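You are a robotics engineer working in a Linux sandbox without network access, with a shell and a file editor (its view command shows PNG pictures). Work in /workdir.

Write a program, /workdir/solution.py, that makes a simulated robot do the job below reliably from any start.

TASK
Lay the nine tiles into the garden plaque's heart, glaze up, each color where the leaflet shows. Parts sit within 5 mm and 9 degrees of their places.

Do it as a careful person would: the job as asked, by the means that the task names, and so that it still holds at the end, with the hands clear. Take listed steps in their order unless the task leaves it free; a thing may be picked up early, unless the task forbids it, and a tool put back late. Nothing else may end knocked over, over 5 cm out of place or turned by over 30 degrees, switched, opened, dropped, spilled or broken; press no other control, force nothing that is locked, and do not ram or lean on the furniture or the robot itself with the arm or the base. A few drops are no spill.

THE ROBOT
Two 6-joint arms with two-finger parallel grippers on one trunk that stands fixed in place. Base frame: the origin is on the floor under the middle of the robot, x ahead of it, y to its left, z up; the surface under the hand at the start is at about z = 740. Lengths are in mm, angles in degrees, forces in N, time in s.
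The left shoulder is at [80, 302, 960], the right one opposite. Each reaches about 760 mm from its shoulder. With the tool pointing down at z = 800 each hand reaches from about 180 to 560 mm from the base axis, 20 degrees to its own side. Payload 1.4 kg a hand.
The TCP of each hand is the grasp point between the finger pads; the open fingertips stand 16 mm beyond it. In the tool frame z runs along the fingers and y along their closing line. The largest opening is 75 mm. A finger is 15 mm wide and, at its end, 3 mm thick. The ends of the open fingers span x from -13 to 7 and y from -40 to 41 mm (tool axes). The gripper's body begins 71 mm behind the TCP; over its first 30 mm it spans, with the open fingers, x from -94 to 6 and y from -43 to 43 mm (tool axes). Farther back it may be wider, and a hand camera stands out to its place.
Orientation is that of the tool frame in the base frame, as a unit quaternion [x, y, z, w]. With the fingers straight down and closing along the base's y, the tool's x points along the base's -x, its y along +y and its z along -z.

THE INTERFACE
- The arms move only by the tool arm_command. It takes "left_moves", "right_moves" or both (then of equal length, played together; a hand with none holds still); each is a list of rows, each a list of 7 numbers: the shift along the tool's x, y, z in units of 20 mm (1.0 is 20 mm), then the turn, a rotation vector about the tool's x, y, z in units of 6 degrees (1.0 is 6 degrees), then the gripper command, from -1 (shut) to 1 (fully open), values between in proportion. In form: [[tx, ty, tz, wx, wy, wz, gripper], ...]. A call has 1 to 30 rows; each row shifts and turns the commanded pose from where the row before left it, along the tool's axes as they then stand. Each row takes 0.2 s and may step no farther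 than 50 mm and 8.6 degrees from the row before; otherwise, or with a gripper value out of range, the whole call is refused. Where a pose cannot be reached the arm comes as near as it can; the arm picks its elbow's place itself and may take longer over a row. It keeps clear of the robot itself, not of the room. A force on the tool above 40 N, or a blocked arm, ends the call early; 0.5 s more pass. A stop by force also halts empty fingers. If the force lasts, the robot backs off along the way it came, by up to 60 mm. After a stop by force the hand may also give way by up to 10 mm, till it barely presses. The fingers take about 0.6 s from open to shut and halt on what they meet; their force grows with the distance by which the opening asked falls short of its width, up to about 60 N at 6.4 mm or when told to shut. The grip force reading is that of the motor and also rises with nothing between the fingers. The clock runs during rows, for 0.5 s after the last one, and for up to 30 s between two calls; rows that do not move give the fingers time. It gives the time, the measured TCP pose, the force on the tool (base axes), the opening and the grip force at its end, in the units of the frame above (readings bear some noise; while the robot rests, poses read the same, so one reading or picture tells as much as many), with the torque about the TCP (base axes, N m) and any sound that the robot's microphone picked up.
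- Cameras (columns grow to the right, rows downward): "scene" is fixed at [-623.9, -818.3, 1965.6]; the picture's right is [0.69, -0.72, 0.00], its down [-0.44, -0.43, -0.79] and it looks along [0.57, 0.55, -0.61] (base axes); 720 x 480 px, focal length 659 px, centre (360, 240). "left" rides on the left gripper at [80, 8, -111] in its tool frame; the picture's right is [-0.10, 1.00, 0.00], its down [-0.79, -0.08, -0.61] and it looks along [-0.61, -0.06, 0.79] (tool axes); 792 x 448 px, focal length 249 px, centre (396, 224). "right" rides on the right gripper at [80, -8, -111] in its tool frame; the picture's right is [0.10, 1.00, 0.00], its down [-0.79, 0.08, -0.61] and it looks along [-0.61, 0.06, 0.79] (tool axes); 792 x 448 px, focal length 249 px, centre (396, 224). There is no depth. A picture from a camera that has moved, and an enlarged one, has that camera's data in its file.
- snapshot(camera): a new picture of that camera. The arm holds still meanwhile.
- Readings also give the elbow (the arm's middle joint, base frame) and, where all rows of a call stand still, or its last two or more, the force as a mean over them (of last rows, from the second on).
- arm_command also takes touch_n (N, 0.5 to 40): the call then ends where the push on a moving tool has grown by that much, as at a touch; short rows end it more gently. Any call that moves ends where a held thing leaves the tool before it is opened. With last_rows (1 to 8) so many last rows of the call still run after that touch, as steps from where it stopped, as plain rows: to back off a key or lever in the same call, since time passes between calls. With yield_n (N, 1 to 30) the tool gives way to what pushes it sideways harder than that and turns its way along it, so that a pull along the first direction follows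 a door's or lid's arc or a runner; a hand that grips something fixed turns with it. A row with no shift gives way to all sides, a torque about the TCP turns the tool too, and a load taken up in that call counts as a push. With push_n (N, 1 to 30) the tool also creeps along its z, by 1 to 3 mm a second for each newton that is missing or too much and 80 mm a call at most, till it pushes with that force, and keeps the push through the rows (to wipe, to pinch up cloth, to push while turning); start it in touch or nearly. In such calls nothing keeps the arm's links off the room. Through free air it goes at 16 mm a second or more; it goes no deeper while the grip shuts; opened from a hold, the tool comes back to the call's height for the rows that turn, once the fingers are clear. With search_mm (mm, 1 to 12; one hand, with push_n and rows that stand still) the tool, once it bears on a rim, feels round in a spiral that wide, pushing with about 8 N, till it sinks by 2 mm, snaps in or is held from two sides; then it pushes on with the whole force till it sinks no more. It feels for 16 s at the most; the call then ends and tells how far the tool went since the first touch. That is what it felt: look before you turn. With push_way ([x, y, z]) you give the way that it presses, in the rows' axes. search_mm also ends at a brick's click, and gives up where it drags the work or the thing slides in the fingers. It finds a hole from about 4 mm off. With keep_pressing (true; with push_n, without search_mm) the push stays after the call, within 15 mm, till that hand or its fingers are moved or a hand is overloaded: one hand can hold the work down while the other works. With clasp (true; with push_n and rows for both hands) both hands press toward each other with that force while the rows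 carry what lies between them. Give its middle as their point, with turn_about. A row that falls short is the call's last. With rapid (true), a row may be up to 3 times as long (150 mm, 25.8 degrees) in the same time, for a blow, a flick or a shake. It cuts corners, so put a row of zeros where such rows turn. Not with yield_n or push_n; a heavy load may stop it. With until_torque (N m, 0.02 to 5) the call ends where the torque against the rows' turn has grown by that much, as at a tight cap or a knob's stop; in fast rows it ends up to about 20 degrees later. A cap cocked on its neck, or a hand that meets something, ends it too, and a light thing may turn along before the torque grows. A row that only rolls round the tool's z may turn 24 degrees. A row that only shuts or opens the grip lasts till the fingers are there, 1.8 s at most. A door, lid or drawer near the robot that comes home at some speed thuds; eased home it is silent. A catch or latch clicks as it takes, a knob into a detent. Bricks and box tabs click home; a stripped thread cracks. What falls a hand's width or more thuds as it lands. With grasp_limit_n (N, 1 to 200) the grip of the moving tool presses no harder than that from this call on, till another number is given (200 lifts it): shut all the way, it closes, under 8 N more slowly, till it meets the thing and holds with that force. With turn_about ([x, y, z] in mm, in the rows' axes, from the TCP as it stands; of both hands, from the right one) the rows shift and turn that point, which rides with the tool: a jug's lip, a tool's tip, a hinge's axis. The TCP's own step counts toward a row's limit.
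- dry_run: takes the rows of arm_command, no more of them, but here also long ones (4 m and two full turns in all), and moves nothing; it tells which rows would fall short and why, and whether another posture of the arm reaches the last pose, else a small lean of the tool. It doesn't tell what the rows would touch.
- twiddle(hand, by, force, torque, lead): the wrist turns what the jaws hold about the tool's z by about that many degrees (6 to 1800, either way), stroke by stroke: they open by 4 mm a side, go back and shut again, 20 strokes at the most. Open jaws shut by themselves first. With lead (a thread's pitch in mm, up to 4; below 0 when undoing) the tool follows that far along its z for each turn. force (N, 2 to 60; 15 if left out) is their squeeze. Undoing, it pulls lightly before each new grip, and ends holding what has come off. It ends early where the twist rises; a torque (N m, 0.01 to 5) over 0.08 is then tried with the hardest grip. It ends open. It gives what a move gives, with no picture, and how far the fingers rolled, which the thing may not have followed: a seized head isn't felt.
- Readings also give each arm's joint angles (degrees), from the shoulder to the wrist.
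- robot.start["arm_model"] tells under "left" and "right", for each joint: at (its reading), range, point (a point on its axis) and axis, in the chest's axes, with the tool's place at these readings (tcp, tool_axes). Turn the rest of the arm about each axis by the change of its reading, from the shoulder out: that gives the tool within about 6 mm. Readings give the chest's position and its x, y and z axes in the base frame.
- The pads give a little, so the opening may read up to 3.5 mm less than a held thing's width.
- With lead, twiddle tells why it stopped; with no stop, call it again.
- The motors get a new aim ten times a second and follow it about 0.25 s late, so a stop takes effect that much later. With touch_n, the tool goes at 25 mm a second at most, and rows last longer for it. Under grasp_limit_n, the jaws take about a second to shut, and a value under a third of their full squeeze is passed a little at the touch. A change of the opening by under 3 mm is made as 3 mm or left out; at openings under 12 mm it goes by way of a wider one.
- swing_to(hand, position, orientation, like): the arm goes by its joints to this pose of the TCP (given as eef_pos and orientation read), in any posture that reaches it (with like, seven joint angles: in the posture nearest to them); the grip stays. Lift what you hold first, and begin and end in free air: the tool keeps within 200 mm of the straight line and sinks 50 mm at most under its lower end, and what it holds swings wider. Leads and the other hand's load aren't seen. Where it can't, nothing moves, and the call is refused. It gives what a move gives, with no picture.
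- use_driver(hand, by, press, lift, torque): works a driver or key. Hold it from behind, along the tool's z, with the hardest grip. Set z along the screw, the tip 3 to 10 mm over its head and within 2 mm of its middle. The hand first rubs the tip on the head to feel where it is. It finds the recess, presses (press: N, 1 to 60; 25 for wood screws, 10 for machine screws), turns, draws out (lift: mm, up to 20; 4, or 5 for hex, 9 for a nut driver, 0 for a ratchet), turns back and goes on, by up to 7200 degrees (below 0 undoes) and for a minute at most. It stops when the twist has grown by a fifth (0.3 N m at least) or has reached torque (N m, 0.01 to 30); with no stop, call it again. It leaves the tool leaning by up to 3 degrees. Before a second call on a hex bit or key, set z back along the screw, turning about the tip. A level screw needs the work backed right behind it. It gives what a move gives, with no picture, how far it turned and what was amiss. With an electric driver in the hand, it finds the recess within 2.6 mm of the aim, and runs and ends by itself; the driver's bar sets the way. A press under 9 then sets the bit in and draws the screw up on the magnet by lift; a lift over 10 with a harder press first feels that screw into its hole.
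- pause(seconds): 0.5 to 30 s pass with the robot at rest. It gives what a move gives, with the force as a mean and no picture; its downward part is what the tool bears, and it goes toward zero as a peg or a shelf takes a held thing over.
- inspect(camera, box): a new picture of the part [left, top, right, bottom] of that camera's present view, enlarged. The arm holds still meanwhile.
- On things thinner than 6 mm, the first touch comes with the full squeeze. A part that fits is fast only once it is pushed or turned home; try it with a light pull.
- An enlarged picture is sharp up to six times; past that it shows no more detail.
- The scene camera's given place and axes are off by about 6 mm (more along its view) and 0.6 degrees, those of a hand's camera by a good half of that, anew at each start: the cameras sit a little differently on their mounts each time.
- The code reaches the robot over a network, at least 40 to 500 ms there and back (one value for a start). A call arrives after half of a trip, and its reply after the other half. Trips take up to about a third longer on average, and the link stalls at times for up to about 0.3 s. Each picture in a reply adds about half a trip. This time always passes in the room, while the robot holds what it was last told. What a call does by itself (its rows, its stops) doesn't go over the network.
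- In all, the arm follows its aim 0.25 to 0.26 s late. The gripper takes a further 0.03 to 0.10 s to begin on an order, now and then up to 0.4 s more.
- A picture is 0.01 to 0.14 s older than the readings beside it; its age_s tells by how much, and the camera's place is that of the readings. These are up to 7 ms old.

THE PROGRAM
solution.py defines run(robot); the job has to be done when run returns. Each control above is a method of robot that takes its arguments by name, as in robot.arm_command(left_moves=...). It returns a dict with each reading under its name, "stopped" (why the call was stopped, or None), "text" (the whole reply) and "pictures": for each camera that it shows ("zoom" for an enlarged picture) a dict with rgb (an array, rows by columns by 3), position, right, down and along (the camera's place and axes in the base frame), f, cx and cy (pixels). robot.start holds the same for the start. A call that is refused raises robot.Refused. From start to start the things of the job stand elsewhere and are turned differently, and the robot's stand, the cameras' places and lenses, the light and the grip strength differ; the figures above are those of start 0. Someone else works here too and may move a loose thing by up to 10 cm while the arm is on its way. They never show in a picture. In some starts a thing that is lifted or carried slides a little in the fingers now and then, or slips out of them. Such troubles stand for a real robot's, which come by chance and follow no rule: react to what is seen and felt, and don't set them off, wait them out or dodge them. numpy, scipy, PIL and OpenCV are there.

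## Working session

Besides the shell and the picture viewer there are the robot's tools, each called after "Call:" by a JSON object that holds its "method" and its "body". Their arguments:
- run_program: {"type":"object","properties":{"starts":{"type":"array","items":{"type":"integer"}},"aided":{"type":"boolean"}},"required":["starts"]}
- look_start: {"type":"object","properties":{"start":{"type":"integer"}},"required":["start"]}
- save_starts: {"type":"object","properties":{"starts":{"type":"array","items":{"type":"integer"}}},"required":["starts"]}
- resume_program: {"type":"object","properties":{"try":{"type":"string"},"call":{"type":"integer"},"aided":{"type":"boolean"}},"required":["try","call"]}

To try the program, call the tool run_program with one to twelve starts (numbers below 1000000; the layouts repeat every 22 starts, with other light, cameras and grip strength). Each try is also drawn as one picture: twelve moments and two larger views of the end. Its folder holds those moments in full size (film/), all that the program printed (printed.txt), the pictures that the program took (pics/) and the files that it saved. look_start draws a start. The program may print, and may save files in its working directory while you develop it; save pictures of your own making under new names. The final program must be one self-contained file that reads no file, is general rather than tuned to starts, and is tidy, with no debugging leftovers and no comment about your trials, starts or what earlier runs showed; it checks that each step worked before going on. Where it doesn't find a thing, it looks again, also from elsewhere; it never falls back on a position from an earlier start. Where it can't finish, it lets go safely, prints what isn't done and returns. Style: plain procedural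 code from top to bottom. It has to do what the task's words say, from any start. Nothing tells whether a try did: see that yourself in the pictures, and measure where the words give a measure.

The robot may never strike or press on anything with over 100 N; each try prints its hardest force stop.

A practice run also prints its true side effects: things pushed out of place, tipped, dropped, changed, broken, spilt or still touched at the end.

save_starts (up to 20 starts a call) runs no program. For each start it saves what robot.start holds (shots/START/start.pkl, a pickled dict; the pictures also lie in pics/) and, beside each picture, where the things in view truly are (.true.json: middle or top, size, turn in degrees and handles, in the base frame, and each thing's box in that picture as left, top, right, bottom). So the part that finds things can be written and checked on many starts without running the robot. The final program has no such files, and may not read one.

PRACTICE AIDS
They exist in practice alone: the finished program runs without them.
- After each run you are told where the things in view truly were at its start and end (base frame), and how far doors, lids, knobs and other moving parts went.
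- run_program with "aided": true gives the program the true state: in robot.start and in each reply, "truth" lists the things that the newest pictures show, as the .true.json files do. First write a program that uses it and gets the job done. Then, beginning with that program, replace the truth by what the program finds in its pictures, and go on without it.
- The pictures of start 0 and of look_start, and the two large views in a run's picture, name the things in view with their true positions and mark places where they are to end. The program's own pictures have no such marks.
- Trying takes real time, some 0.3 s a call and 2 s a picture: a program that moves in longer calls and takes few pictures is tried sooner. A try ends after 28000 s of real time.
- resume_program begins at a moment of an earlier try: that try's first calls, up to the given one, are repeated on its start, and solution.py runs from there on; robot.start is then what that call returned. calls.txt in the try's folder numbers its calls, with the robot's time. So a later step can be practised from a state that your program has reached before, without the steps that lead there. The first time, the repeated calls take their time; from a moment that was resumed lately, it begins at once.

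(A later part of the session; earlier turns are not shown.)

```bash
cd /workdir; ls; wc -l src/* solution.py; cat dev/build.sh; cat dev/x18.py; cat dev/x0.py; ls runs | tail -20
```

```text
__pycache__
dev
pics
runs
shots
solution.py
src
start0
tmp
   284 src/a_core.py
   205 src/b_vision.py
   118 src/c_find.py
   187 src/d_move.py
    97 src/e_learn.py
    62 src/e_map.py
   126 src/f_watch.py
    99 src/g_survey.py
   266 src/h_plan.py
   214 src/i_work.py
   115 src/j_main.py
  1875 solution.py
  3648 total
#!/bin/bash
cd /workdir && cat src/[a-w]_*.py dev/harness.py dev/$1.py > solution.py && python3 -m py_compile solution.py
LIMIT = 2500
_lay, _set_down = lay, set_down
DEV.rng, DEV.drops = None, {}
def sabotage(cell, arm, where):
    if DEV.rng is None:
        DEV.rng = np.random.default_rng(int(abs(cell.robot.start['left_eef_pos'][0] * 100)))
        DEV.drops = {n: DEV.rng.random() for n in DEV.rng.choice(list(PATTERN), 3, replace=False)}
    tile, rng = arm.held, DEV.rng
    if tile.name not in DEV.drops: return
    share = DEV.drops.pop(tile.name)
    here = tool_of(arm)
    spot = here[:3, 3] + min(1, 0.2 + 1.1 * share) * (where[:3, 3] - here[:3, 3]) + np.r_[rng.uniform(-25, 25, 2), 0]
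    lean = np.degrees(np.arcsin(here[2, 0] * -1))
    options = []
    for heading in range(0, 360, 15):
        for new in (lean - rng.uniform(35, 95), lean + rng.uniform(35, 60)):
            tool = tool_pose((*spot[:2], 0), heading, np.clip(new, -50, 58))
            low = min(apply(tool @ arm.hold, tile.corners)[:, 2].min() - 36, apply(tool, hand_points(60))[:, 2].min() - 42)
            tool = shifted(tool, (TABLE - low) * UP)
            options.append((strain(arm, tool) + (tool @ arm.hold)[2, 2] * rng.uniform(0, 4) + abs(between(here, tool)[5]) / 90, tool))
    cost, tool = min(options, key=lambda o: o[0])
    if cost == np.inf: return
    travel(cell, arm, tool)
    log('SETBACK sabotage', tile.name, tool[:2, 3] - cell.plaque.pose[:2, 3], 'up %.1f' % (tool @ arm.hold)[2, 2])
    set_fingers(cell, arm, 75)
    rise(cell, arm, SAFE + 10)
    set_fingers(cell, arm, 0)
    raise Setback('dropped')
def lay(cell, arm):
    sabotage(cell, arm, place_of(cell, arm.held))
    _lay(cell, arm)

034_start116
034_start117
034_start118
034_start120
034_start121
034_start122
034_start124
034_start125
034_start126
035_start111
035_start112
035_start114
035_start116
035_start117
035_start118
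035_start120
035_start121
035_start122
035_start124
036_start112
```

```bash
cd /workdir; cat src/a_core.py src/b_vision.py
```

```text
from contextlib import suppress
from copy import copy
from itertools import product
from types import SimpleNamespace as Record

import cv2
import numpy as np
from scipy.optimize import least_squares, minimize
from scipy.spatial import ConvexHull
from scipy.spatial.distance import cdist
from scipy.spatial.transform import Rotation

TABLE = 740.0
UP = np.array([0.0, 0.0, 1.0])


# ---------------------------------------------------------------- frames

def pose(position=(0, 0, 0), turn=(0, 0, 0)):
    frame = np.eye(4)
    frame[:3, :3] = cv2.Rodrigues(np.radians(np.asarray(turn, float)))[0]
    frame[:3, 3] = position
    return frame


def apply(frame, points):
    return points @ frame[:3, :3].T + frame[:3, 3]


def inverse(frame):
    return np.linalg.inv(frame)


def nudged(frame, step):
    """The frame shifted by step[:3] and turned about its own origin by step[3:], in base axes."""
    moved = pose(turn=step[3:]) @ frame
    moved[:3, 3] = frame[:3, 3] + step[:3]
    return moved


def shifted(frame, shift):
    return pose(shift) @ frame


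def between(a, b):
    """The step that nudges frame a onto frame b."""
    turn = Rotation.from_matrix(b[:3, :3] @ a[:3, :3].T).as_rotvec(degrees=True)
    return np.r_[b[:3, 3] - a[:3, 3], turn]


def direction(angle):
    return np.array([np.cos(np.radians(angle)), np.sin(np.radians(angle)), 0.0])


def bearing(vector):
    return np.degrees(np.arctan2(vector[1], vector[0]))


def tool_pose(position, heading, lean):
    """Fingers down, closing across the heading, their tips leaning out along it."""
    return pose(position, (0, 0, heading)) @ pose(turn=(0, 180 - lean, 0))


# ---------------------------------------------------------------- arm kinematics

SIDE = {"left": 1, "right": -1}
UPPER_ARM, FOREARM, CRANK = 264.0, np.hypot(245, 60), np.arctan2(60, 245)
JOINT_LOW = np.array([-148, -88, 27, -88, 2, -118])
JOINT_HIGH = np.array([173, 118, 160, 88, 178, 118])


def shoulder(hand):
    return np.array([60.0, 300.0 * SIDE[hand], 960.0])


def forward(hand, q):
    s = SIDE[hand]
    frame = pose(shoulder(hand), (0, 0, -s * q[0]))
    for position, turn in (((20, 0, 0), (0, q[1] - 90, 0)), ((UPPER_ARM, 0, 0), (0, q[2], 0)),
                           ((245, 0, 60), (0, q[3], 0)), ((74, 0, 0), (0, 0, s * (q[4] - 90))),
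                           ((166.3, 0, 0), (-s * q[5], 0, 0)), ((0, 0, -44), (0, 90, 0))):
        frame = frame @ pose(position, turn)
    return frame


def backward(hand, tool):
    """Joint angles for a tool pose; out of reach, those of the stretched arm."""
    s = SIDE[hand]
    x, y, z = tool[:3, :3].T
    wrist = tool[:3, 3] - 166.3 * z - 44 * x - shoulder(hand)
    heading = bearing(wrist)
    out, across = direction(heading), direction(heading + 90)
    pitch = np.arctan2(-z[2], z @ out)
    under = -np.sin(pitch) * out - np.cos(pitch) * UP
    reach, height = wrist @ out - 20 - 74 * np.cos(pitch), wrist[2] + 74 * np.sin(pitch)
    bend = np.arccos(np.clip((reach ** 2 + height ** 2 - UPPER_ARM ** 2 - FOREARM ** 2)
                             / (2 * UPPER_ARM * FOREARM), -1, 1))
    raised = np.arctan2(height, reach) + np.arctan2(FOREARM * np.sin(bend), UPPER_ARM + FOREARM * np.cos(bend))
    return np.r_[-s * heading, np.degrees([np.pi / 2 - raised, bend + CRANK, pitch + raised - bend - CRANK,
                                           np.pi / 2 + s * np.arcsin(np.clip(z @ across, -1, 1)),
                                           -s * np.arctan2(-under @ y, under @ x)])]


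def tool_at(arm, q):
    """Where the tool truly is at these joint readings, by the arm's calibration."""
    return nudged(shifted(forward(arm.hand, q + arm.zero), arm.stand), arm.drift)


def joints_at(arm, tool):
    return backward(arm.hand, shifted(nudged(tool, -arm.drift), -arm.stand)) - arm.zero


def strain(arm, tool):
    """How awkward the pose is: near a joint's limit, stretched, or with the wrist at the trunk; infinite out of reach."""
    q = joints_at(arm, tool)
    elbow = min(q[2], q[2] + arm.zero[2])
    spare = min((q - JOINT_LOW).min(), (JOINT_HIGH - q).min(), elbow - JOINT_LOW[2])
    room = np.hypot(*(tool[:2, 3] - 166 * tool[:2, 2]))
    return np.inf if spare < 2 else max(0, 16 - spare) / 5 + max(0, 58 - elbow) / 8 + max(0, 250 - room) / 10


# ---------------------------------------------------------------- shapes

UNIT, GROUT, THICK, ROUNDING, FOOT = 54.0, 1.0, 15.0, 0.9, 1.35
RADIUS, RIM, FLOOR, TIP, PLAY = 120.0, 18.0, 12.0, 94.5, 0.35
PAD, CORNER = np.array([2.0, 0.0, 13.0]), np.array([6.5, 0.0, 15.6])
FINGERTIP = pose(CORNER)


def arc(centre, radius, start, end, step):
    angles = np.radians(np.linspace(start, end, round((end - start) / step) + 1))
    return np.asarray(centre) + radius * np.c_[np.cos(angles), np.sin(angles)]


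def sector(centre, start, end):
    return np.vstack([[centre], arc(centre, 1, start, end, 7.5)])


# The leaflet's pattern in its order of laying, in tile units along the heart's straight sides from its tip.
PATTERN = {
    "green": [(1, 0), (2, 0), (2, 1)],
    "blue": [(0, 0), (1, 0), (2, 1), (1, 1)],
    "teal": [(0, 0), (1, 1), (1, 2), (0, 2)],
    "white": [(1, 1), (2, 1), (2, 2), (1, 2)],
    "red": sector((1, 2), 90, 180),
    "pink": sector((1, 2), 0, 90),
    "purple": sector((2, 1), -90, -45),
    "yellow": sector((2, 1), -45, 0),
    "orange": sector((2, 1), 0, 90),
}


def normals_of(outline):
    along = np.roll(outline, -1, 0) - outline
    return np.c_[along[:, 1], -along[:, 0]] / np.linalg.norm(along, axis=1)[:, None]


def inset(outline, by):
    normal = normals_of(outline)
    before = np.roll(normal, 1, 0)
    return outline - by * (normal + before) / (1 + (normal * before).sum(1))[:, None]


def at_height(outline, z):
    return np.c_[outline, np.full(len(outline), z)]


def prism(outline, low, high):
    return np.vstack([at_height(outline, low), at_height(outline, high)])


def hull_planes(points):
    return np.unique(ConvexHull(points).equations.round(5), axis=0)


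def edge_points(a, b, spacing, faces=(UP, UP), needed=0, rounding=0.0):
    """Rows along an edge: point, tangent, its two faces' normals, how many must face the camera, and its radius."""
    a, b = np.asarray(a, float), np.asarray(b, float)
    length = np.linalg.norm(b - a)
    count = max(1, round(length / spacing))
    return [np.r_[a + (b - a) * (k + 0.5) / count, (b - a) / length, faces[0], faces[1], needed, rounding]
            for k in range(count)]


def ring_edges(outline, z, spacing, faces, needed, rounding=0.0):
    return [row for a, b, pair in zip(outline, np.roll(outline, -1, 0), faces)
            for row in edge_points((*a, z), (*b, z), spacing, pair, needed, rounding)]


def wall_edges(outline, low, high, spacing, facing, rounding=0.0):
    """The edges of a prism, or with facing -1 those of a recess."""
    normals = facing * at_height(normals_of(outline), 0)
    return (ring_edges(outline, high, spacing, [(n, UP) for n in normals], 1, rounding)
            + ring_edges(outline, low, spacing, [(n, -facing * UP) for n in normals], 1 + (facing < 0), rounding))


def outline_points(tile, spacing):
    """Points round the edge of the tile's glaze, and the outward normals there."""
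    faces = [(normal, UP) for normal in at_height(normals_of(tile.outline), 0)]
    rows = np.array(ring_edges(tile.outline, THICK / 2, spacing, faces, 0))
    return rows[:, :3], rows[:, 6:9]


def tile_edges(outline):
    """The rounded edges of the glazed body, and those of its bare foot."""
    normals, core = at_height(normals_of(outline), 0), inset(outline, ROUNDING)
    low, high = FOOT + ROUNDING - THICK / 2, THICK / 2 - ROUNDING
    rows = wall_edges(core, low, high, 2.5, 1, ROUNDING)
    rows += ring_edges(inset(outline, 0.8), -THICK / 2, 4, [[0.85 * n - 0.53 * UP] * 2 for n in normals], 1)
    for corner, normal, before in zip(core, normals, np.roll(normals, 1, 0)):
        if normal @ before < 0.9:
            rows += edge_points((*corner, low), (*corner, high), 2.5, (normal, before), 1, ROUNDING)
    return np.array(rows)


def rests_of(outline, symmetry):
    """The frames in which a tile can rest on a level at height 0: glaze up, glaze down, and standing on a side."""
    rests = [pose(THICK / 2 * UP), pose(THICK / 2 * UP, (180, 0, 0))]
    for a, b, normal in zip(outline, np.roll(outline, -1, 0), normals_of(outline)):
        if a @ (b - a) < 0 < b @ (b - a) and (bearing(normal) + 1) % 360 < 360 / symmetry:
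            rests.append(pose(a @ normal * UP, (90, 0, 0)) @ pose(turn=(0, 0, -90 - bearing(normal))))
    return rests


def make_tile(name):
    """A tile about its centre of mass; place is where it belongs in the plaque's frame."""
    outline = inset(UNIT * np.array(PATTERN[name], float), GROUT)
    moments = cv2.moments(outline.astype(np.float32))
    middle = np.array([moments["m10"], moments["m01"]]) / moments["m00"]
    outline = outline - middle
    corners = prism(outline, -THICK / 2, THICK / 2)
    turns = [turn for turn in (0, 90, 180, 270)
             if cdist(apply(pose(turn=(0, 0, turn)), corners), corners).min(1).max() < 0.5]
    return Record(name=name, outline=outline, corners=corners, planes=hull_planes(corners), edges=tile_edges(outline),
                  turns=turns, rests=rests_of(outline, len(turns)), height=THICK / 2,
                  radius=(moments["m00"] / np.pi) ** 0.5, place=pose((*(middle - TIP / 2 ** 0.5), FLOOR + THICK / 2)),
                  pose=None, laid=False, lost=True, steps=0, nudges=0, pulls=0)


def settled(tile, frame, level):
    """The frame let down on the level, in the nearest attitude in which the tile can rest."""
    rest = max(tile.rests, key=lambda rest: rest[2, :3] @ frame[2, :3])
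    return pose((*frame[:2, 3], level), (0, 0, bearing((frame @ inverse(rest))[:3, 0]))) @ rest


def standing(tile):
    return abs(tile.pose[2, 2]) < 0.5


def turned_like(tile, frame, model):
    """Of the frames in which the tile looks the same, the one that is turned most like the model."""
    frames = [frame @ pose(turn=(0, 0, turn)) for turn in tile.turns]
    return max(frames, key=lambda same: same[:3, 0] @ model[:3, 0])


def make_plaque():
    lobe = arc((2, 1), 1, -90, 90, 5)
    heart = inset(UNIT * np.vstack([[(0, 0)], lobe, lobe[-2::-1, ::-1]]), -PLAY) - TIP / 2 ** 0.5
    disc = arc((0, 0), RADIUS, 0, 357, 3)
    return Record(name="plaque", outline=heart, corners=prism(disc[::4], 0, RIM), height=0.0, radius=RADIUS,
                  planes=hull_planes(prism(disc[::4], 0, FLOOR - 1)), pose=pose(TABLE * UP), lost=False,
                  edges=np.array(wall_edges(heart, FLOOR, RIM, 4, -1) + wall_edges(disc, 0, RIM, 6, 1)))


def make_fingers(width):
    """The fingers' outline as their own camera sees it, in the tool frame."""
    y = width / 2
    lines = np.array([[(6.5, y + 2.65, 14), (6.5, y + 7, -10)], [(4.5, y, 15.6), (-3, y, 15.6)],
                      [(-5, y, 14.8), (-13, y, 6.8)]])
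    rows = [row for s in (1, -1) for a, b in lines * (1, s, 1) for row in edge_points(a, b, 0.7)]
    return Record(name="fingers", edges=np.array(rows), pose=np.eye(4))


def hand_hulls(width):
    """Convex pieces that enclose the fingers and the gripper's body, in the tool frame."""
    def ring(s, z, back, thick):
        return [(x, s * (width / 2 + y), z) for x in (back, 7.5) for y in (-0.7, thick)]

    hulls = [ring(s, 16.7, -5, 3.2) + ring(s, -12, -33, 8) for s in (1, -1)]
    hulls += [ring(s, -12, -33, 8) + ring(s, -66, -88, 34) + ring(s, -76, -94, 34) for s in (1, -1)]
    hulls.append([(x, y, z) for x in (-96, 8) for y in (-54, 54) for z in (-62, -125)])
    return [np.array(hull, float) for hull in hulls]


# ---------------------------------------------------------------- seeing

# Hue, its tolerance, and the least saturation of each glaze and of the tiles' bare backs.
HUES = {"red": (357, 16, 0.2), "orange": (20, 18, 0.15), "yellow": (47, 18, 0.15), "green": (138, 30, 0.33),
        "teal": (189, 20, 0.2), "blue": (222, 24, 0.2), "purple": (262, 28, 0.15), "pink": (333, 24, 0.08),
        "clay": (38, 22, 0.04)}
SAME_SHAPE = (("red", "pink", "orange"), ("purple", "yellow"))
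ANY_TURN, SLIGHT_TURN = range(0, 360, 6), range(-9, 10, 3)
SEEN, SURE = 0.62, 0.8

# How far a fit may move a thing or a camera, in mm along and degrees about the base axes.
LEVEL = np.array([1, 1, 1e-3, 1e-3, 1e-3, 1])
FREE = np.array([1, 1, 1, 2, 2, 2])
FIXED = np.full(6, 1e-3)
CALIBRATED = np.array([2.5, 2.5, 2.5, 0.4, 0.4, 0.4])


def make_view(picture, camera, tool=None, width=None):
    """A picture with its camera; free marks the pixels that the hand does not cover."""
    view = Record(image=np.array(picture["rgb"], np.uint8), f=picture["f"], camera=camera, distances=None,
                  centre=np.array([picture["cx"], picture["cy"]]) - 0.5, creases=True)
    view.free = np.zeros(view.image.shape[:2], np.uint8)
    view.free[3:-3, 3:-3] = 1
    for hull in hand_hulls(width) if tool is not None else ():
        pixels = project(view, apply(tool, hull))[0]
        cv2.fillConvexPoly(view.free, cv2.convexHull(pixels.round().astype(np.int32)), 0)
    return view


def project(view, points):
    local = (points - view.camera[:3, 3]) @ view.camera[:3, :3]
    depth = np.maximum(local[:, 2], 1.0)
    return view.f * local[:, :2] / depth[:, None] + view.centre, depth


def at_level(view, pixel, z):
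    ray = view.camera[:3, :3] @ np.r_[(pixel - view.centre) / view.f, 1]
    return view.camera[:3, 3] + ray * (z - view.camera[2, 3]) / ray[2]


def look_up(image, pixels):
    grid = pixels.clip(-9, 9999).astype(np.float32).reshape(len(pixels), -1, 2)
    return np.float32(cv2.remap(image, grid, None, cv2.INTER_LINEAR)).reshape(pixels.shape[:-1] + image.shape[2:])


def inside(outline, points):
    a, b = outline[None], np.roll(outline, -1, 0)[None]
    x, y = points[:, :1], points[:, 1:2]
    crosses = (a[..., 1] > y) != (b[..., 1] > y)
    at = a[..., 0] + (y - a[..., 1]) * (b[..., 0] - a[..., 0]) / np.where(crosses, b[..., 1] - a[..., 1], 1)
    return (crosses & (x < at)).sum(1) % 2 == 1


def hidden(body, eye, points):
    """Which of the points the body hides from the eye."""
    back = inverse(body.pose)
    eye, points = apply(back, eye), apply(back, points)
    start = points @ body.planes[:, :3].T + body.planes[:, 3] - 0.3
    rate = (eye - points) @ body.planes[:, :3].T
    t = -start / np.where(np.abs(rate) < 1e-9, 1e-9, rate)
    covered = np.where(rate < 0, t, 0).max(1).clip(0) < np.where(rate >= 0, t, 1).min(1).clip(None, 1)
    if body.name == "plaque":
        low = points[:, 2] < RIM - 1
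        rim = points[low] + (eye - points[low]) * ((RIM - points[low, 2]) / (eye[2] - points[low, 2]))[:, None]
        covered[low] = (np.hypot(*rim[:, :2].T) < RADIUS - 1) & ~inside(body.outline, rim)
    return covered


def facing_edges(view, body, frame):
    """The edges that face the camera, rounded ones at the line where they show; creases show both their faces."""
    rows = body.edges.copy()
    ray = apply(inverse(frame), view.camera[:3, 3]) - rows[:, :3]
    ray /= np.linalg.norm(ray, axis=1)[:, None]
    seen = sum((ray * rows[:, k:k + 3]).sum(1) > 0.03 for k in (6, 9))
    crease, grazed = rows[:, 6:9] + rows[:, 9:12], np.cross(rows[:, 3:6], ray)
    outward = np.where(seen[:, None] == 1, grazed * np.sign((grazed * crease).sum(1))[:, None], crease)
    rows[:, :3] += rows[:, 13:] * outward / (np.linalg.norm(outward, axis=1)[:, None] + 1e-9)
    return rows[(seen >= rows[:, 12]) & (view.creases | (seen < 2))]


def visible_edges(view, body, others):
    rows = facing_edges(view, body, body.pose)
    points = apply(body.pose, rows[:, :3])
    pixels, depth = project(view, points)
    keep = (depth > 20) & (look_up(view.free, pixels) > 0)
    for other in others:
        if other.pose is not None and (other is not body or body.name == "plaque") and keep.any():
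            keep[keep] = ~hidden(other, view.camera[:3, 3], points[keep])
    return rows[keep]


def edge_geometry(view, frame, rows):
    """Edge points in space and in the picture, their normals there, and pixels along these per mm of shift."""
    points = apply(frame, rows[:, :3])
    pixels, depth = project(view, points)
    along = project(view, points + 0.5 * rows[:, 3:6] @ frame[:3, :3].T)[0] - pixels
    normal = along[:, ::-1] * (1, -1) / (np.linalg.norm(along, axis=1)[:, None] + 1e-9)
    slope = np.c_[normal * view.f, -(normal * (pixels - view.centre)).sum(1)] / depth[:, None]
    return points, pixels, normal, slope @ view.camera[:3, :3].T


def find_edges(view, pixels, normal, window):
    """Offset along each normal to the likeliest colour step, and how clear that step is."""
    offsets = np.arange(-np.ceil(window) - 5, np.ceil(window) + 6)
    line = pixels[:, None] + normal[:, None] * offsets[None, :, None]
    along = normal[:, None, ::-1] * (-1, 1)
    profile = sum(look_up(view.image, line + k * along) for k in range(-2, 3)) / 5
    rise = np.linalg.norm(profile[:, 2:] - profile[:, :-2], axis=2) / 2
    rise = rise[:, 3:-3] - 0.8 * np.minimum(rise[:, :-6], rise[:, 6:])
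    before, peak, after, offsets = rise[:, :-2], rise[:, 1:-1], rise[:, 2:], offsets[5:-5]
    merit = ((peak >= before) & (peak > after) & (peak > 1.5)) * peak / (np.abs(peak) + 6)
    merit *= np.exp(-2 * (offsets / window) ** 2)
    row, best = np.arange(len(pixels)), merit.argmax(1)
    a, b, c = before[row, best], peak[row, best], after[row, best]
    fine = np.clip(0.5 * (a - c) / np.minimum(a - 2 * b + c, -1e-6), -0.5, 0.5)
    return offsets[best] + fine, (merit[row, best] > 0) * b / (np.abs(b) + 3)


def fit(view, bodies, spreads, camera_spread, others, windows):
    """Move the camera and the bodies onto the picture's edges; spreads say how far each may be off (mm, degrees)."""
    start = [view.camera] + [body.pose for body in bodies]
    prior = 1 / np.concatenate([camera_spread, *spreads]) ** 2
    for window in windows:
        matches = []
        for k, body in enumerate(bodies):
            rows = visible_edges(view, body, others)
            if len(rows):
                _, pixels, normal, _ = edge_geometry(view, body.pose, rows)
                offset, weight = find_edges(view, pixels, normal, window)
                matches.append((k, rows, pixels + offset[:, None] * normal, weight))
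        scale = max(0.6, window / 4)
        for _ in range(3):
            now = [view.camera] + [body.pose for body in bodies]
            stiffness = np.diag(prior)
            pull = prior * np.concatenate([between(a, b) for a, b in zip(now, start)])
            for k, rows, found, weight in matches:
                points, pixels, normal, slope = edge_geometry(view, bodies[k].pose, rows)
                miss = ((found - pixels) * normal).sum(1)
                weight = weight / (1 + (miss / scale) ** 2) ** 2 / (4 * scale ** 2)
                levers = [np.c_[slope, np.radians(np.cross(points - frame[:3, 3], slope))]
                          for frame in (view.camera, bodies[k].pose)]
                jacobian, columns = np.c_[-levers[0], levers[1]], np.r_[0:6, 6 * k + 6:6 * k + 12]
                stiffness[np.ix_(columns, columns)] += (jacobian.T * weight) @ jacobian
                pull[columns] += jacobian.T @ (weight * miss)
            steps = np.linalg.solve(stiffness, pull).reshape(-1, 6)
            view.camera = nudged(view.camera, steps[0])
            for body, step in zip(bodies, steps[1:]):
                body.pose = nudged(body.pose, step)


def narrowing(view, point, reach):
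    """Search windows in pixels that narrow down from reach mm at the point."""
    widest = min(30.0, reach * view.f / project(view, point[None])[1][0])
    return np.geomspace(max(widest, 4), 2, 3 + int(widest > 6) + int(widest > 12))


def support(view, body, others, clear=0.3):
    """The share of the body's visible edges that the picture bears out; less where few are visible."""
    rows = visible_edges(view, body, others)
    if len(rows) == 0:
        return 0.0
    _, pixels, normal, slope = edge_geometry(view, body.pose, rows)
    offset, weight = find_edges(view, pixels, normal, 3)
    good = (np.abs(offset) < np.maximum(1.0, 0.4 * np.linalg.norm(slope, axis=1))) & (weight > clear)
    return good.sum() / max(len(rows), min(45, 0.18 * len(body.edges)))


def edge_distances(view):
    """For each of twelve directions, every pixel's distance to an edge that faces that way, in eighths of a pixel."""
    if view.distances is None:
        smooth = cv2.GaussianBlur(np.float32(view.image), (0, 0), 0.9)
        gx, gy = cv2.Sobel(smooth, -1, 1, 0), cv2.Sobel(smooth, -1, 0, 1)
        strongest = np.argmax(gx ** 2 + gy ** 2, axis=2)[..., None]
        gx, gy = (np.take_along_axis(g, strongest, 2)[..., 0] for g in (gx, gy))
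        edges = cv2.Canny(gx.astype(np.int16), gy.astype(np.int16), 14, 30, L2gradient=True) > 0
        angle = np.degrees(np.arctan2(gy, gx))
        blanks = (np.uint8(~edges | (np.abs((angle - a + 90) % 180 - 90) > 18)) for a in range(0, 180, 15))
        view.distances = [np.uint8(8 * cv2.distanceTransform(blank, cv2.DIST_L2, 3).clip(0, 31)) for blank in blanks]
    return view.distances


def slide(view, body, frames, reach, slack):
    """Slide the body's outline in each frame over the picture; gives (score, pixel of its origin, frame), best first."""
    middle = project(view, frames[0][None, :3, 3])[0][0]
    corner = middle.round().astype(int)
    span = int(np.abs(project(view, apply(frames[0], body.edges[:, :3]))[0] - middle).max().clip(0, 300) * 1.5)
    half = span + reach
    cut = np.array([[1.0, 0, half - corner[0]], [0, 1, half - corner[1]]])
    merits, unseen = np.uint8(250 * np.exp(-(np.arange(256) / 8 / slack) ** 2)), 75
    maps = [cv2.warpAffine(np.where(view.free, merits[distances], np.uint8(unseen)), cut, (2 * half + 1,) * 2,
                           flags=cv2.INTER_NEAREST, borderValue=unseen) for distances in edge_distances(view)]
    found = []
    for frame in frames:
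        rows = facing_edges(view, body, frame)
        _, pixels, normal, _ = edge_geometry(view, frame, rows[::1 + len(rows) // 90])
        ways = np.round(bearing(normal.T) / 15).astype(int) % 12
        places = (pixels - corner + span).round().clip(0, 2 * span).astype(int)
        score = np.zeros((2 * reach + 1,) * 2, np.uint16)
        for way, (x, y) in zip(ways, places):
            score += maps[way][y:y + 2 * reach + 1, x:x + 2 * reach + 1]
        _, best, _, where = cv2.minMaxLoc(score)
        found.append((best / len(ways), project(view, frame[None, :3, 3])[0][0] + where - reach, frame))
    return sorted(found, key=lambda item: -item[0])
```

```bash
cd /workdir; cat src/c_find.py src/d_move.py src/e_learn.py
```

```text
def likeness(colours, name):
    """How well RGB colours suit the named thing, from 0 to 1."""
    hue, saturation, value = np.moveaxis(cv2.cvtColor(colours / np.float32(255), cv2.COLOR_RGB2HSV), -1, 0)
    if name == "plaque":
        return np.clip((0.2 - saturation) / 0.08, 0, 1) * (value > 0.3) * (value < 0.85)
    if name == "white":
        return np.clip((0.2 - saturation) / 0.08, 0, 1) * np.clip((value - 0.35) / 0.45, 0, 1)
    middle, width, palest = HUES[name]
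    off = np.abs((hue - middle + 180) % 360 - 180)
    suits = np.clip(2 - 2 * off / width, 0, 1) * np.clip((saturation - palest) / 0.1, 0, 1) * (value > 0.2)
    return suits * (saturation < 0.24) if name == "clay" else suits


def likely_spots(view, body, count, colour=None):
    """Frames on the table where a patch of the body's size and colour stands out, each with its merit."""
    x, y = np.meshgrid(np.arange(150, 870, 4.0), np.arange(-720, 720, 4.0))
    points = np.stack([x, y, np.full(x.shape, TABLE + THICK - 3)], -1)
    pixels, depth = project(view, points.reshape(-1, 3))
    pixels = pixels.reshape(*x.shape, 2)
    seen = (look_up(view.free, pixels) > 0) & (depth.reshape(x.shape) > 20)
    patch = np.float32(likeness(look_up(view.image, pixels), colour or body.name) * seen)
    inner, outer = (cv2.GaussianBlur(patch, (0, 0), body.radius * k / 4) for k in (0.5, 1.3))
    merit = inner - outer
    spots = []
    for _ in range(count):
        _, best, _, (column, row) = cv2.minMaxLoc(merit)
        if best > 0.04:
            spots.append((best, pose((*points[row, column, :2], TABLE + body.height))))
        cv2.circle(merit, (column, row), int(body.radius * 0.4), 0, -1)
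    return spots


def silhouette(view, points):
    corners = project(view, points)[0].clip(-2000, 3000).round().astype(np.int32)
    return cv2.fillConvexPoly(np.zeros_like(view.free), cv2.convexHull(corners), 1) & view.free > 0


def share_of(view, mask, name):
    colours = view.image[mask]
    return likeness(colours[None, ::1 + len(colours) // 2000], name).mean() if len(colours) else 0.0


def colour_match(view, tile):
    """From 0.3 to 1, how well the tile shows its own glaze, and bare clay on top just if it lies glaze down."""
    side = np.sign(apply(inverse(tile.pose), view.camera[:3, 3])[2])
    face = silhouette(view, apply(tile.pose, at_height(tile.outline, side * THICK / 2)))
    bare = share_of(view, face, "clay") > share_of(view, face, tile.name) + 0.1
    if bare != (side < 0) and not standing(tile):
        return 0.3
    glazed = silhouette(view, apply(tile.pose, tile.corners)) & ~(face & (side < 0))
    names = next((names for names in SAME_SHAPE if tile.name in names), [tile.name])
    shares = {name: share_of(view, glazed, name) for name in names}
    return min(1.0, 0.3 + 2 * shares[tile.name] + 0.4 * (side < 0)) if max(shares, key=shares.get) == tile.name else 0.3


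def search(view, body, frame, turns, reach):
    """The frame turned, and slid level by up to reach mm, to where the picture suggests the body; best first."""
    origin = frame[:3, 3]
    scale = view.f / project(view, origin[None])[1][0]
    frames = [nudged(frame, np.r_[0, 0, 0, 0, 0, turn]) for turn in turns]
    slack = max(1.5, turns.step * body.radius * scale / 100)
    found = slide(view, body, frames, int(min(reach * scale, 110)) + 2, slack)
    return [shifted(frame, at_level(view, pixel, origin[2]) - origin) for _, pixel, frame in found]


def best_fit(view, tile, frames, spread, camera_spread, others, windows):
    """Fit the tile from each of the frames; leaves it and the camera at the best fit and gives its support."""
    given, best = view.camera, (0.0, view.camera, tile.pose)
    for frame in frames:
        view.camera, tile.pose = given, frame
        fit(view, [tile], [spread], camera_spread, others, windows)
        best = max(best, (support(view, tile, others), view.camera, tile.pose), key=lambda item: item[0])
    score, view.camera, tile.pose = best
    return score


def best_camera(view, plaque, cameras, spread, others, windows):
    """Fit the camera to the plaque from each of these poses until one suits; leaves it at the best and gives its support."""
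    best = (0.0, view.camera)
    for view.camera in cameras:
        fit(view, [plaque], [FIXED], spread, others, windows)
        best = max(best, (support(view, plaque, others), view.camera), key=lambda item: item[0])
        if best[0] > 0.88:
            break
    score, view.camera = best
    return score


def cameras_near(view, plaque):
    """Poses that the camera may have if it is up to some 15 mm off."""
    given = view.camera
    yield given
    for rise in 0, 5, -5, 10, -10:
        view.camera = raised = shifted(given, rise * UP)
        yield plaque.pose @ inverse(search(view, plaque, plaque.pose, range(0, 1, 2), 15)[0]) @ raised


def cameras_anywhere(view, plaque):
    """Poses that the camera may have against a plaque that lies anywhere on the table."""
    given = view.camera
    for tilt in (0, 0), (3, 0), (-3, 0), (0, 3), (0, -3), (4, 4), (-4, -4), (4, -4), (-4, 4):
        view.camera = tilted = nudged(given, np.r_[0, 0, 0, tilt, 0])
        spots = [spot for _, spot in likely_spots(view, plaque, 2)] + [plaque.pose] * plaque.lost
        spots = [search(view, plaque, spot, ANY_TURN, 110)[0] for spot in spots]
        for frame in [frame for spot in spots for frame in search(view, plaque, spot, ANY_TURN, 30)[:2]]:
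            yield plaque.pose @ inverse(frame) @ tilted


def find_plaque(view, plaque, riders):
    """Search the whole view for the plaque with the tiles that lie in it; gives the support and where it appears."""
    given, laden = view.camera, copy(plaque)
    for tile in riders:
        glaze = apply(inverse(plaque.pose) @ tile.pose, at_height(inset(tile.outline, 0.5), 0))[:, :2]
        laden.edges = np.vstack([laden.edges, *ring_edges(glaze, FLOOR + THICK + 0.4, 4, [(UP, UP)] * len(glaze), 0)])
    cameras = cameras_anywhere(view, laden)
    score = best_camera(view, laden, cameras, [20, 20, 15, 4, 4, 4], [plaque, *riders], (20, 16, 12, 8, 5, 3, 2))
    found = given @ inverse(view.camera) @ plaque.pose
    return score, pose((*found[:2, 3], TABLE), (0, 0, bearing(found[:3, 0])))


# ---------------------------------------------------------------- moving

SAFE = TABLE + 125.0
OPEN = 75.0
FRICTION = np.array([0, 0.95, 0, 0.35, 0, 0])


class Setback(Exception):
    """A step did not go as planned."""


def stated_camera(picture):
    frame = pose(picture["position"])
    frame[:3, :3] = Rotation.from_matrix(np.c_[picture["right"], picture["down"], picture["along"]]).as_matrix()
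    return frame


def make_arm(robot, hand):
    q = np.delete(robot.start["arm_model"][hand]["at"], 2)
    mount = inverse(forward(hand, q)) @ stated_camera(robot.start["pictures"][hand])
    return Record(hand=hand, q=q, aim=q, command=forward(hand, q), grip=1.0, width=OPEN, parked=False, held=None,
                  hold=None, zero=np.zeros(6), stand=np.zeros(3), drift=np.zeros(6), mount=mount, sightings=[],
                  gains=np.ones(3))


def tool_of(arm):
    return tool_at(arm, arm.q)


def jacobian(arm, q, hold=np.eye(4)):
    """Shift and turn of a frame that rides on the tool, per degree of each joint."""
    here = tool_at(arm, q) @ hold
    return np.array([between(here, tool_at(arm, q + 0.1 * unit) @ hold) / 0.1 for unit in np.eye(6)]).T


def take_readings(arm, reply):
    """The joint readings are coarse, so the TCP reading refines them."""
    arm.q = np.delete(reply[arm.hand + "_joint angles"], 2)
    slope = jacobian(arm, arm.q)[:3]
    miss = reply[arm.hand + "_eef_pos"] - forward(arm.hand, arm.q)[:3, 3]
    arm.q = arm.q + slope.T @ np.linalg.solve(slope @ slope.T + 25 * np.eye(3), miss)
    arm.width = reply[arm.hand + "_gripper_width"]


def row_to(arm, frame):
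    """The row from the commanded pose to the frame, rounded as the robot rounds it so that no error piles up."""
    step = between(np.eye(4), inverse(arm.command) @ frame)
    shift, turn = step[:3].round(1), step[3:].round(2)
    arm.command = arm.command @ pose(shift, turn)
    return [*(shift / 20).tolist(), *(turn / 6).tolist(), float(arm.grip)]


def send(cell, arm, aims, **options):
    """Command the joint aims one after the other, in rows short enough for the interface."""
    rows = []
    for aim in aims:
        step = between(arm.command, forward(arm.hand, aim))
        count = int(max(np.linalg.norm(step[:3]) / 45, np.linalg.norm(step[3:]) / 7.8)) + 1
        rows += [row_to(arm, forward(arm.hand, q)) for q in np.linspace(arm.aim, aim, count + 1)[1:]]
        arm.aim = aim
    for first in range(0, len(rows), 30):
        reply = cell.robot.arm_command(**{arm.hand + "_moves": rows[first:first + 30]}, **options)
        take_readings(arm, reply)
        if reply["stopped"] or "out of reach" in reply["text"]:
            for each in cell.arms:
                each.aim, each.command = each.q, forward(each.hand, each.q)
            raise Setback(f"{arm.hand} arm: {(reply['stopped'] or 'out of reach').split(';')[0]}")


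def resting_aim(arm):
    """The present aim, but for the shoulder one that leaves its strong friction nothing to hold."""
    load = arm.held.radius ** 2 / 3000 if arm.held else 0
    return np.where((0, 1, 0, 0, 0, 0), arm.q - 0.05 - load, arm.aim)


def set_fingers(cell, arm, width, **options):
    arm.grip = min(1, 2 * width / OPEN - 1)
    send(cell, arm, [arm.aim] * 3, **options)


def eased(count):
    return 0.5 - 0.5 * np.cos(np.linspace(0, np.pi, count + 1)[1:])


def swing_coordinates(arm, tool):
    """Radius, azimuth and height about the shoulder, and the tool's attitude against that azimuth."""
    offset = tool[:3, 3] - shoulder(arm.hand)
    attitude = pose(turn=(0, 0, -bearing(offset))) @ tool @ pose(turn=(0, -180, 0))
    return np.r_[np.hypot(*offset[:2]), bearing(offset), offset[2],
                 Rotation.from_matrix(attitude[:3, :3]).as_euler("ZYX", degrees=True)]


def swing_pose(arm, radius, azimuth, height, turn, lean, roll):
    """The pose at these coordinates, drawn in toward the shoulder as far as reach demands."""
    attitude = pose(turn=(0, 0, azimuth + turn)) @ pose(turn=(0, lean, 0)) @ pose(turn=(roll, 0, 0))
    for shorter in np.arange(radius, radius - 300, -3.0):
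        tool = shifted(attitude @ pose(turn=(0, 180, 0)), shoulder(arm.hand) + shorter * direction(azimuth) + height * UP)
        if joints_at(arm, tool)[2] + arm.zero[2] > JOINT_LOW[2]:
            break
    return tool


def within_limits(q):
    return np.clip(q, JOINT_LOW - (0, 0, 4, 0, 0, 0), JOINT_HIGH)


def travel(cell, arm, goal):
    """Swing the tool to the goal, with its height and attitude changing evenly on the way."""
    arm.parked = False
    a, b = swing_coordinates(arm, tool_of(arm)), swing_coordinates(arm, goal)
    rows = 1.6 * np.linalg.norm((b - a) / (42, 4.5, 42, 7, 7, 7))
    stops = np.linspace(a, b, int(rows / 24) + 2)
    for a, b in zip(stops, stops[1:]):
        count = int(rows / (len(stops) - 1)) + 4
        aims = [within_limits(joints_at(arm, swing_pose(arm, *(a + (b - a) * t)))) for t in eased(count)]
        send(cell, arm, aims + aims[-1:] * 2)


def joint_steps(slope, miss, axes, joints):
    """The turns of these joints alone that undo the miss along these axes."""
    steps = np.zeros(6)
    steps[joints] = np.linalg.solve(slope[np.ix_(axes, joints)], miss[axes])
    return steps


def hoist(cell, arm, goal, hold=np.eye(4)):
    """Take a frame that rides on the tool a short way to the goal; the elbow, which would stick and slip, rests."""
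    q = arm.q
    for _ in range(4):
        q = q + joint_steps(jacobian(arm, q, hold), between(tool_at(arm, q) @ hold, goal), [0, 1, 2, 5], [0, 1, 3, 5])
    start = resting_aim(arm) + np.sign(q - arm.q) * FRICTION
    aims = [within_limits(start + (q - arm.q) * t) for t in eased(int(abs(q[1] - arm.q[1]) / 1.5) + 4)]
    send(cell, arm, aims + aims[-1:])


def rise(cell, arm, height):
    """Take the TCP straight up to the height, if it is lower."""
    tool = tool_of(arm)
    if tool[2, 3] < height - 8:
        hoist(cell, arm, shifted(tool, (height - tool[2, 3]) * UP))


def trim(cell, arm, goal, hold, across, upward, rounds=8):
    """Bring a frame that rides on the tool to the goal, within so many mm across and upward.

    The light joints move it across while a shiver frees them of friction; a jolt of the shoulder sets its height.
    """
    for _ in range(rounds):
        miss, slope = between(tool_of(arm) @ hold, goal), jacobian(arm, arm.q, hold)
        resting = abs(resting_aim(arm) - arm.aim)[1] < 0.6 or upward == np.inf
        if resting and max(np.hypot(*miss[:2]), abs(miss[5])) < across and abs(miss[2]) < upward:
            return
        step = joint_steps(slope, miss, [0, 1, 2, 5], [0, 1, 3, 5])[1]
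        step = np.clip(0.85 * step, -0.7, 0.7) * (abs(step * slope[2, 1]) > 0.9 * upward)
        aim = resting_aim(arm) + 0.8 * joint_steps(slope, miss - step * slope[:, 1], [0, 1, 5], [0, 3, 5])
        jolt = 1.4 * np.sign(step) + 1.7 * step
        send(cell, arm, [within_limits(aim + (0, j, 0, 0, 0, shiver))
                         for j, shiver in ((jolt, 1), (step, -1), (step, 0.7), (step, 0))])


def anchor(cell, arm):
    """Rows are relative, so state the commanded pose outright now and then, in free air."""
    quaternion = Rotation.from_matrix(arm.command[:3, :3]).as_quat()
    with suppress(cell.robot.Refused):
        take_readings(arm, cell.robot.swing_to(hand=arm.hand, position=arm.command[:3, 3].tolist(),
                                               orientation=quaternion.tolist(), like=np.insert(arm.aim, 2, 0).tolist()))


def park(cell, arm):
    if not arm.parked:
        rise(cell, arm, SAFE)
        travel(cell, arm, tool_pose((300, 500 * SIDE[arm.hand], 950), 30 * SIDE[arm.hand], 0))
        arm.parked = True


def fly(cell, arm, goal, opening=OPEN):
    """Take the empty hand to a goal in free air, with the other arm out of its way."""
    for other in cell.arms:
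        if other is not arm:
            park(cell, other)
    rise(cell, arm, SAFE)
    arm.drift, arm.grip = np.zeros(6), 2 * opening / OPEN - 1
    travel(cell, arm, goal)
    anchor(cell, arm)

# ---------------------------------------------------------------- learning the arms

def look(cell, arm, around=None):
    """A view from the hand's camera; with points given, enlarged around them."""
    if around is None:
        picture = cell.robot.snapshot(camera=arm.hand)["pictures"][arm.hand]
    else:
        lens = cell.robot.start["pictures"][arm.hand]
        size = np.array(lens["rgb"].shape[1::-1])
        pixels = project(make_view(lens, tool_of(arm) @ arm.mount), around)[0].clip(0, size)
        half = size * np.clip(((np.ptp(pixels, axis=0) + 24) / size).max(), 0.2, 1) / 2
        middle = ((pixels.min(0) + pixels.max(0)) / 2).clip(half, size - half)
        box = [int(round(v)) for v in (*(middle - half), *(middle + half))]
        picture = cell.robot.inspect(camera=arm.hand, box=box)["pictures"]["zoom"]
    tool, balanced = tool_of(arm), np.minimum(picture["rgb"] * arm.gains + 0.5, 255)
    return make_view(dict(picture, rgb=balanced), tool @ arm.mount, tool, arm.width)


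def viewpoint(target, distance, heading, lean):
    """A tool pose whose camera has the target clear of the fingers."""
    tool = tool_pose((0, 0, 0), heading, lean)
    return shifted(tool, target - apply(tool, np.array([80, 0, -111]) + distance * np.array([-0.26, 0, 0.966])))


def sight_fingers(cell, arm):
    """Find how the camera sits on the hand from where it sees the open fingers."""
    fingers = make_fingers(arm.width)
    tips = np.array([(6, y, z) for y in (-52, 52) for z in (-8, 24)], float)
    view = look(cell, arm, apply(tool_of(arm), tips))
    view.free[3:-3, 3:-3] = 1
    tries = []
    for depth in range(-18, 19, 2):
        view.camera = shifted(arm.mount, depth * arm.mount[:3, 2])
        score, pixel, _ = slide(view, fingers, [fingers.pose], int(0.1 * view.f), 0.004 * view.f)[0]
        expected, distance = project(view, np.zeros((1, 3)))
        tries.append((score, shifted(view.camera, view.camera[:3, :2] @ (expected[0] - pixel) * distance[0] / view.f)))
    view.camera = max(tries, key=lambda item: item[0])[1]
    fit(view, [fingers], [FIXED], [3, 3, 3, 0.3, 0.3, 0.3], [], (6, 4, 3, 2))
    if support(view, fingers, [], clear=0.65) < 0.88:
        return False
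    arm.mount = view.camera
    return True


def adjust(cell):
    """Fit the arms' joint offsets and the plaque's place to all its sightings; gives the miss that few exceed."""
    arms = [arm for arm in cell.arms if arm.sightings]
    spread = np.tile([3, 3, 3, 3, 3, 3, 1.5, 1.5, 1.5], len(arms))

    def misses(x):
        cell.plaque.pose = pose((x[0], x[1], TABLE), (0, 0, x[2]))
        for arm, own in zip(arms, x[3:].reshape(-1, 9)):
            arm.zero, arm.stand = own[:6], own[6:]
        gaps = [between(tool_at(arm, q), cell.plaque.pose @ seen @ inverse(arm.mount)) / (1, 1, 1, 0.3, 0.3, 0.3)
                for arm in arms for q, seen in arm.sightings]
        return np.r_[np.ravel(gaps), x[3:] / spread]

    frame = cell.plaque.pose
    start = np.concatenate([[*frame[:2, 3], bearing(frame[:3, 0])]] + [np.r_[arm.zero, arm.stand] for arm in arms])
    for loss in "linear", "cauchy":
        start = least_squares(misses, start, loss=loss, f_scale=3, max_nfev=15).x
    return np.quantile(np.abs(misses(start)), 0.95)


def sight_plaque(cell, arm):
    """Note where the camera sees the plaque, and balance the camera's colours on its grey."""
    view = look(cell, arm)
    cell.survey.append((arm, arm.q, copy(view)))
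    score, found = find_plaque(view, cell.plaque, [])
    if score < SURE:
        return False
    arm.sightings.append((arm.q, inverse(cell.plaque.pose) @ view.camera))
    floor = silhouette(view, apply(cell.plaque.pose, at_height(cell.plaque.outline, FLOOR)))
    grey = np.median(view.image[floor], axis=0) / arm.gains
    arm.gains = grey.max() / grey
    cell.plaque.pose = found
    adjust(cell)
    return True


def calibrate(cell, arm):
    """Look at the fingers and, from several postures, at the plaque."""
    s, mounted = SIDE[arm.hand], False
    for y in (0, 150 * s, -100 * s, 350 * s):
        mounted = mounted or sight_fingers(cell, arm)
        fly(cell, arm, viewpoint(np.array([500, y, TABLE]), 350, -35 * s, 18))
        if sight_plaque(cell, arm) and mounted:
            break
    if not (mounted and arm.sightings):
        raise Setback(f"the {arm.hand} camera did not find the plaque and its own fingers")
    middle = cell.plaque.pose[:3, 3] + RIM * UP
    azimuth = bearing(middle - shoulder(arm.hand))
    for distance, turn, lean in ((400, 0, 42), (270, 55 * s, 28), (200, 0, 30), (250, -35 * s, 25), (290, 30 * s, 8)):
        fly(cell, arm, viewpoint(middle, distance, azimuth + turn, lean))
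        sight_plaque(cell, arm)
    if len(arm.sightings) < 3:
        raise Setback(f"the {arm.hand} camera saw too little of the plaque")
```

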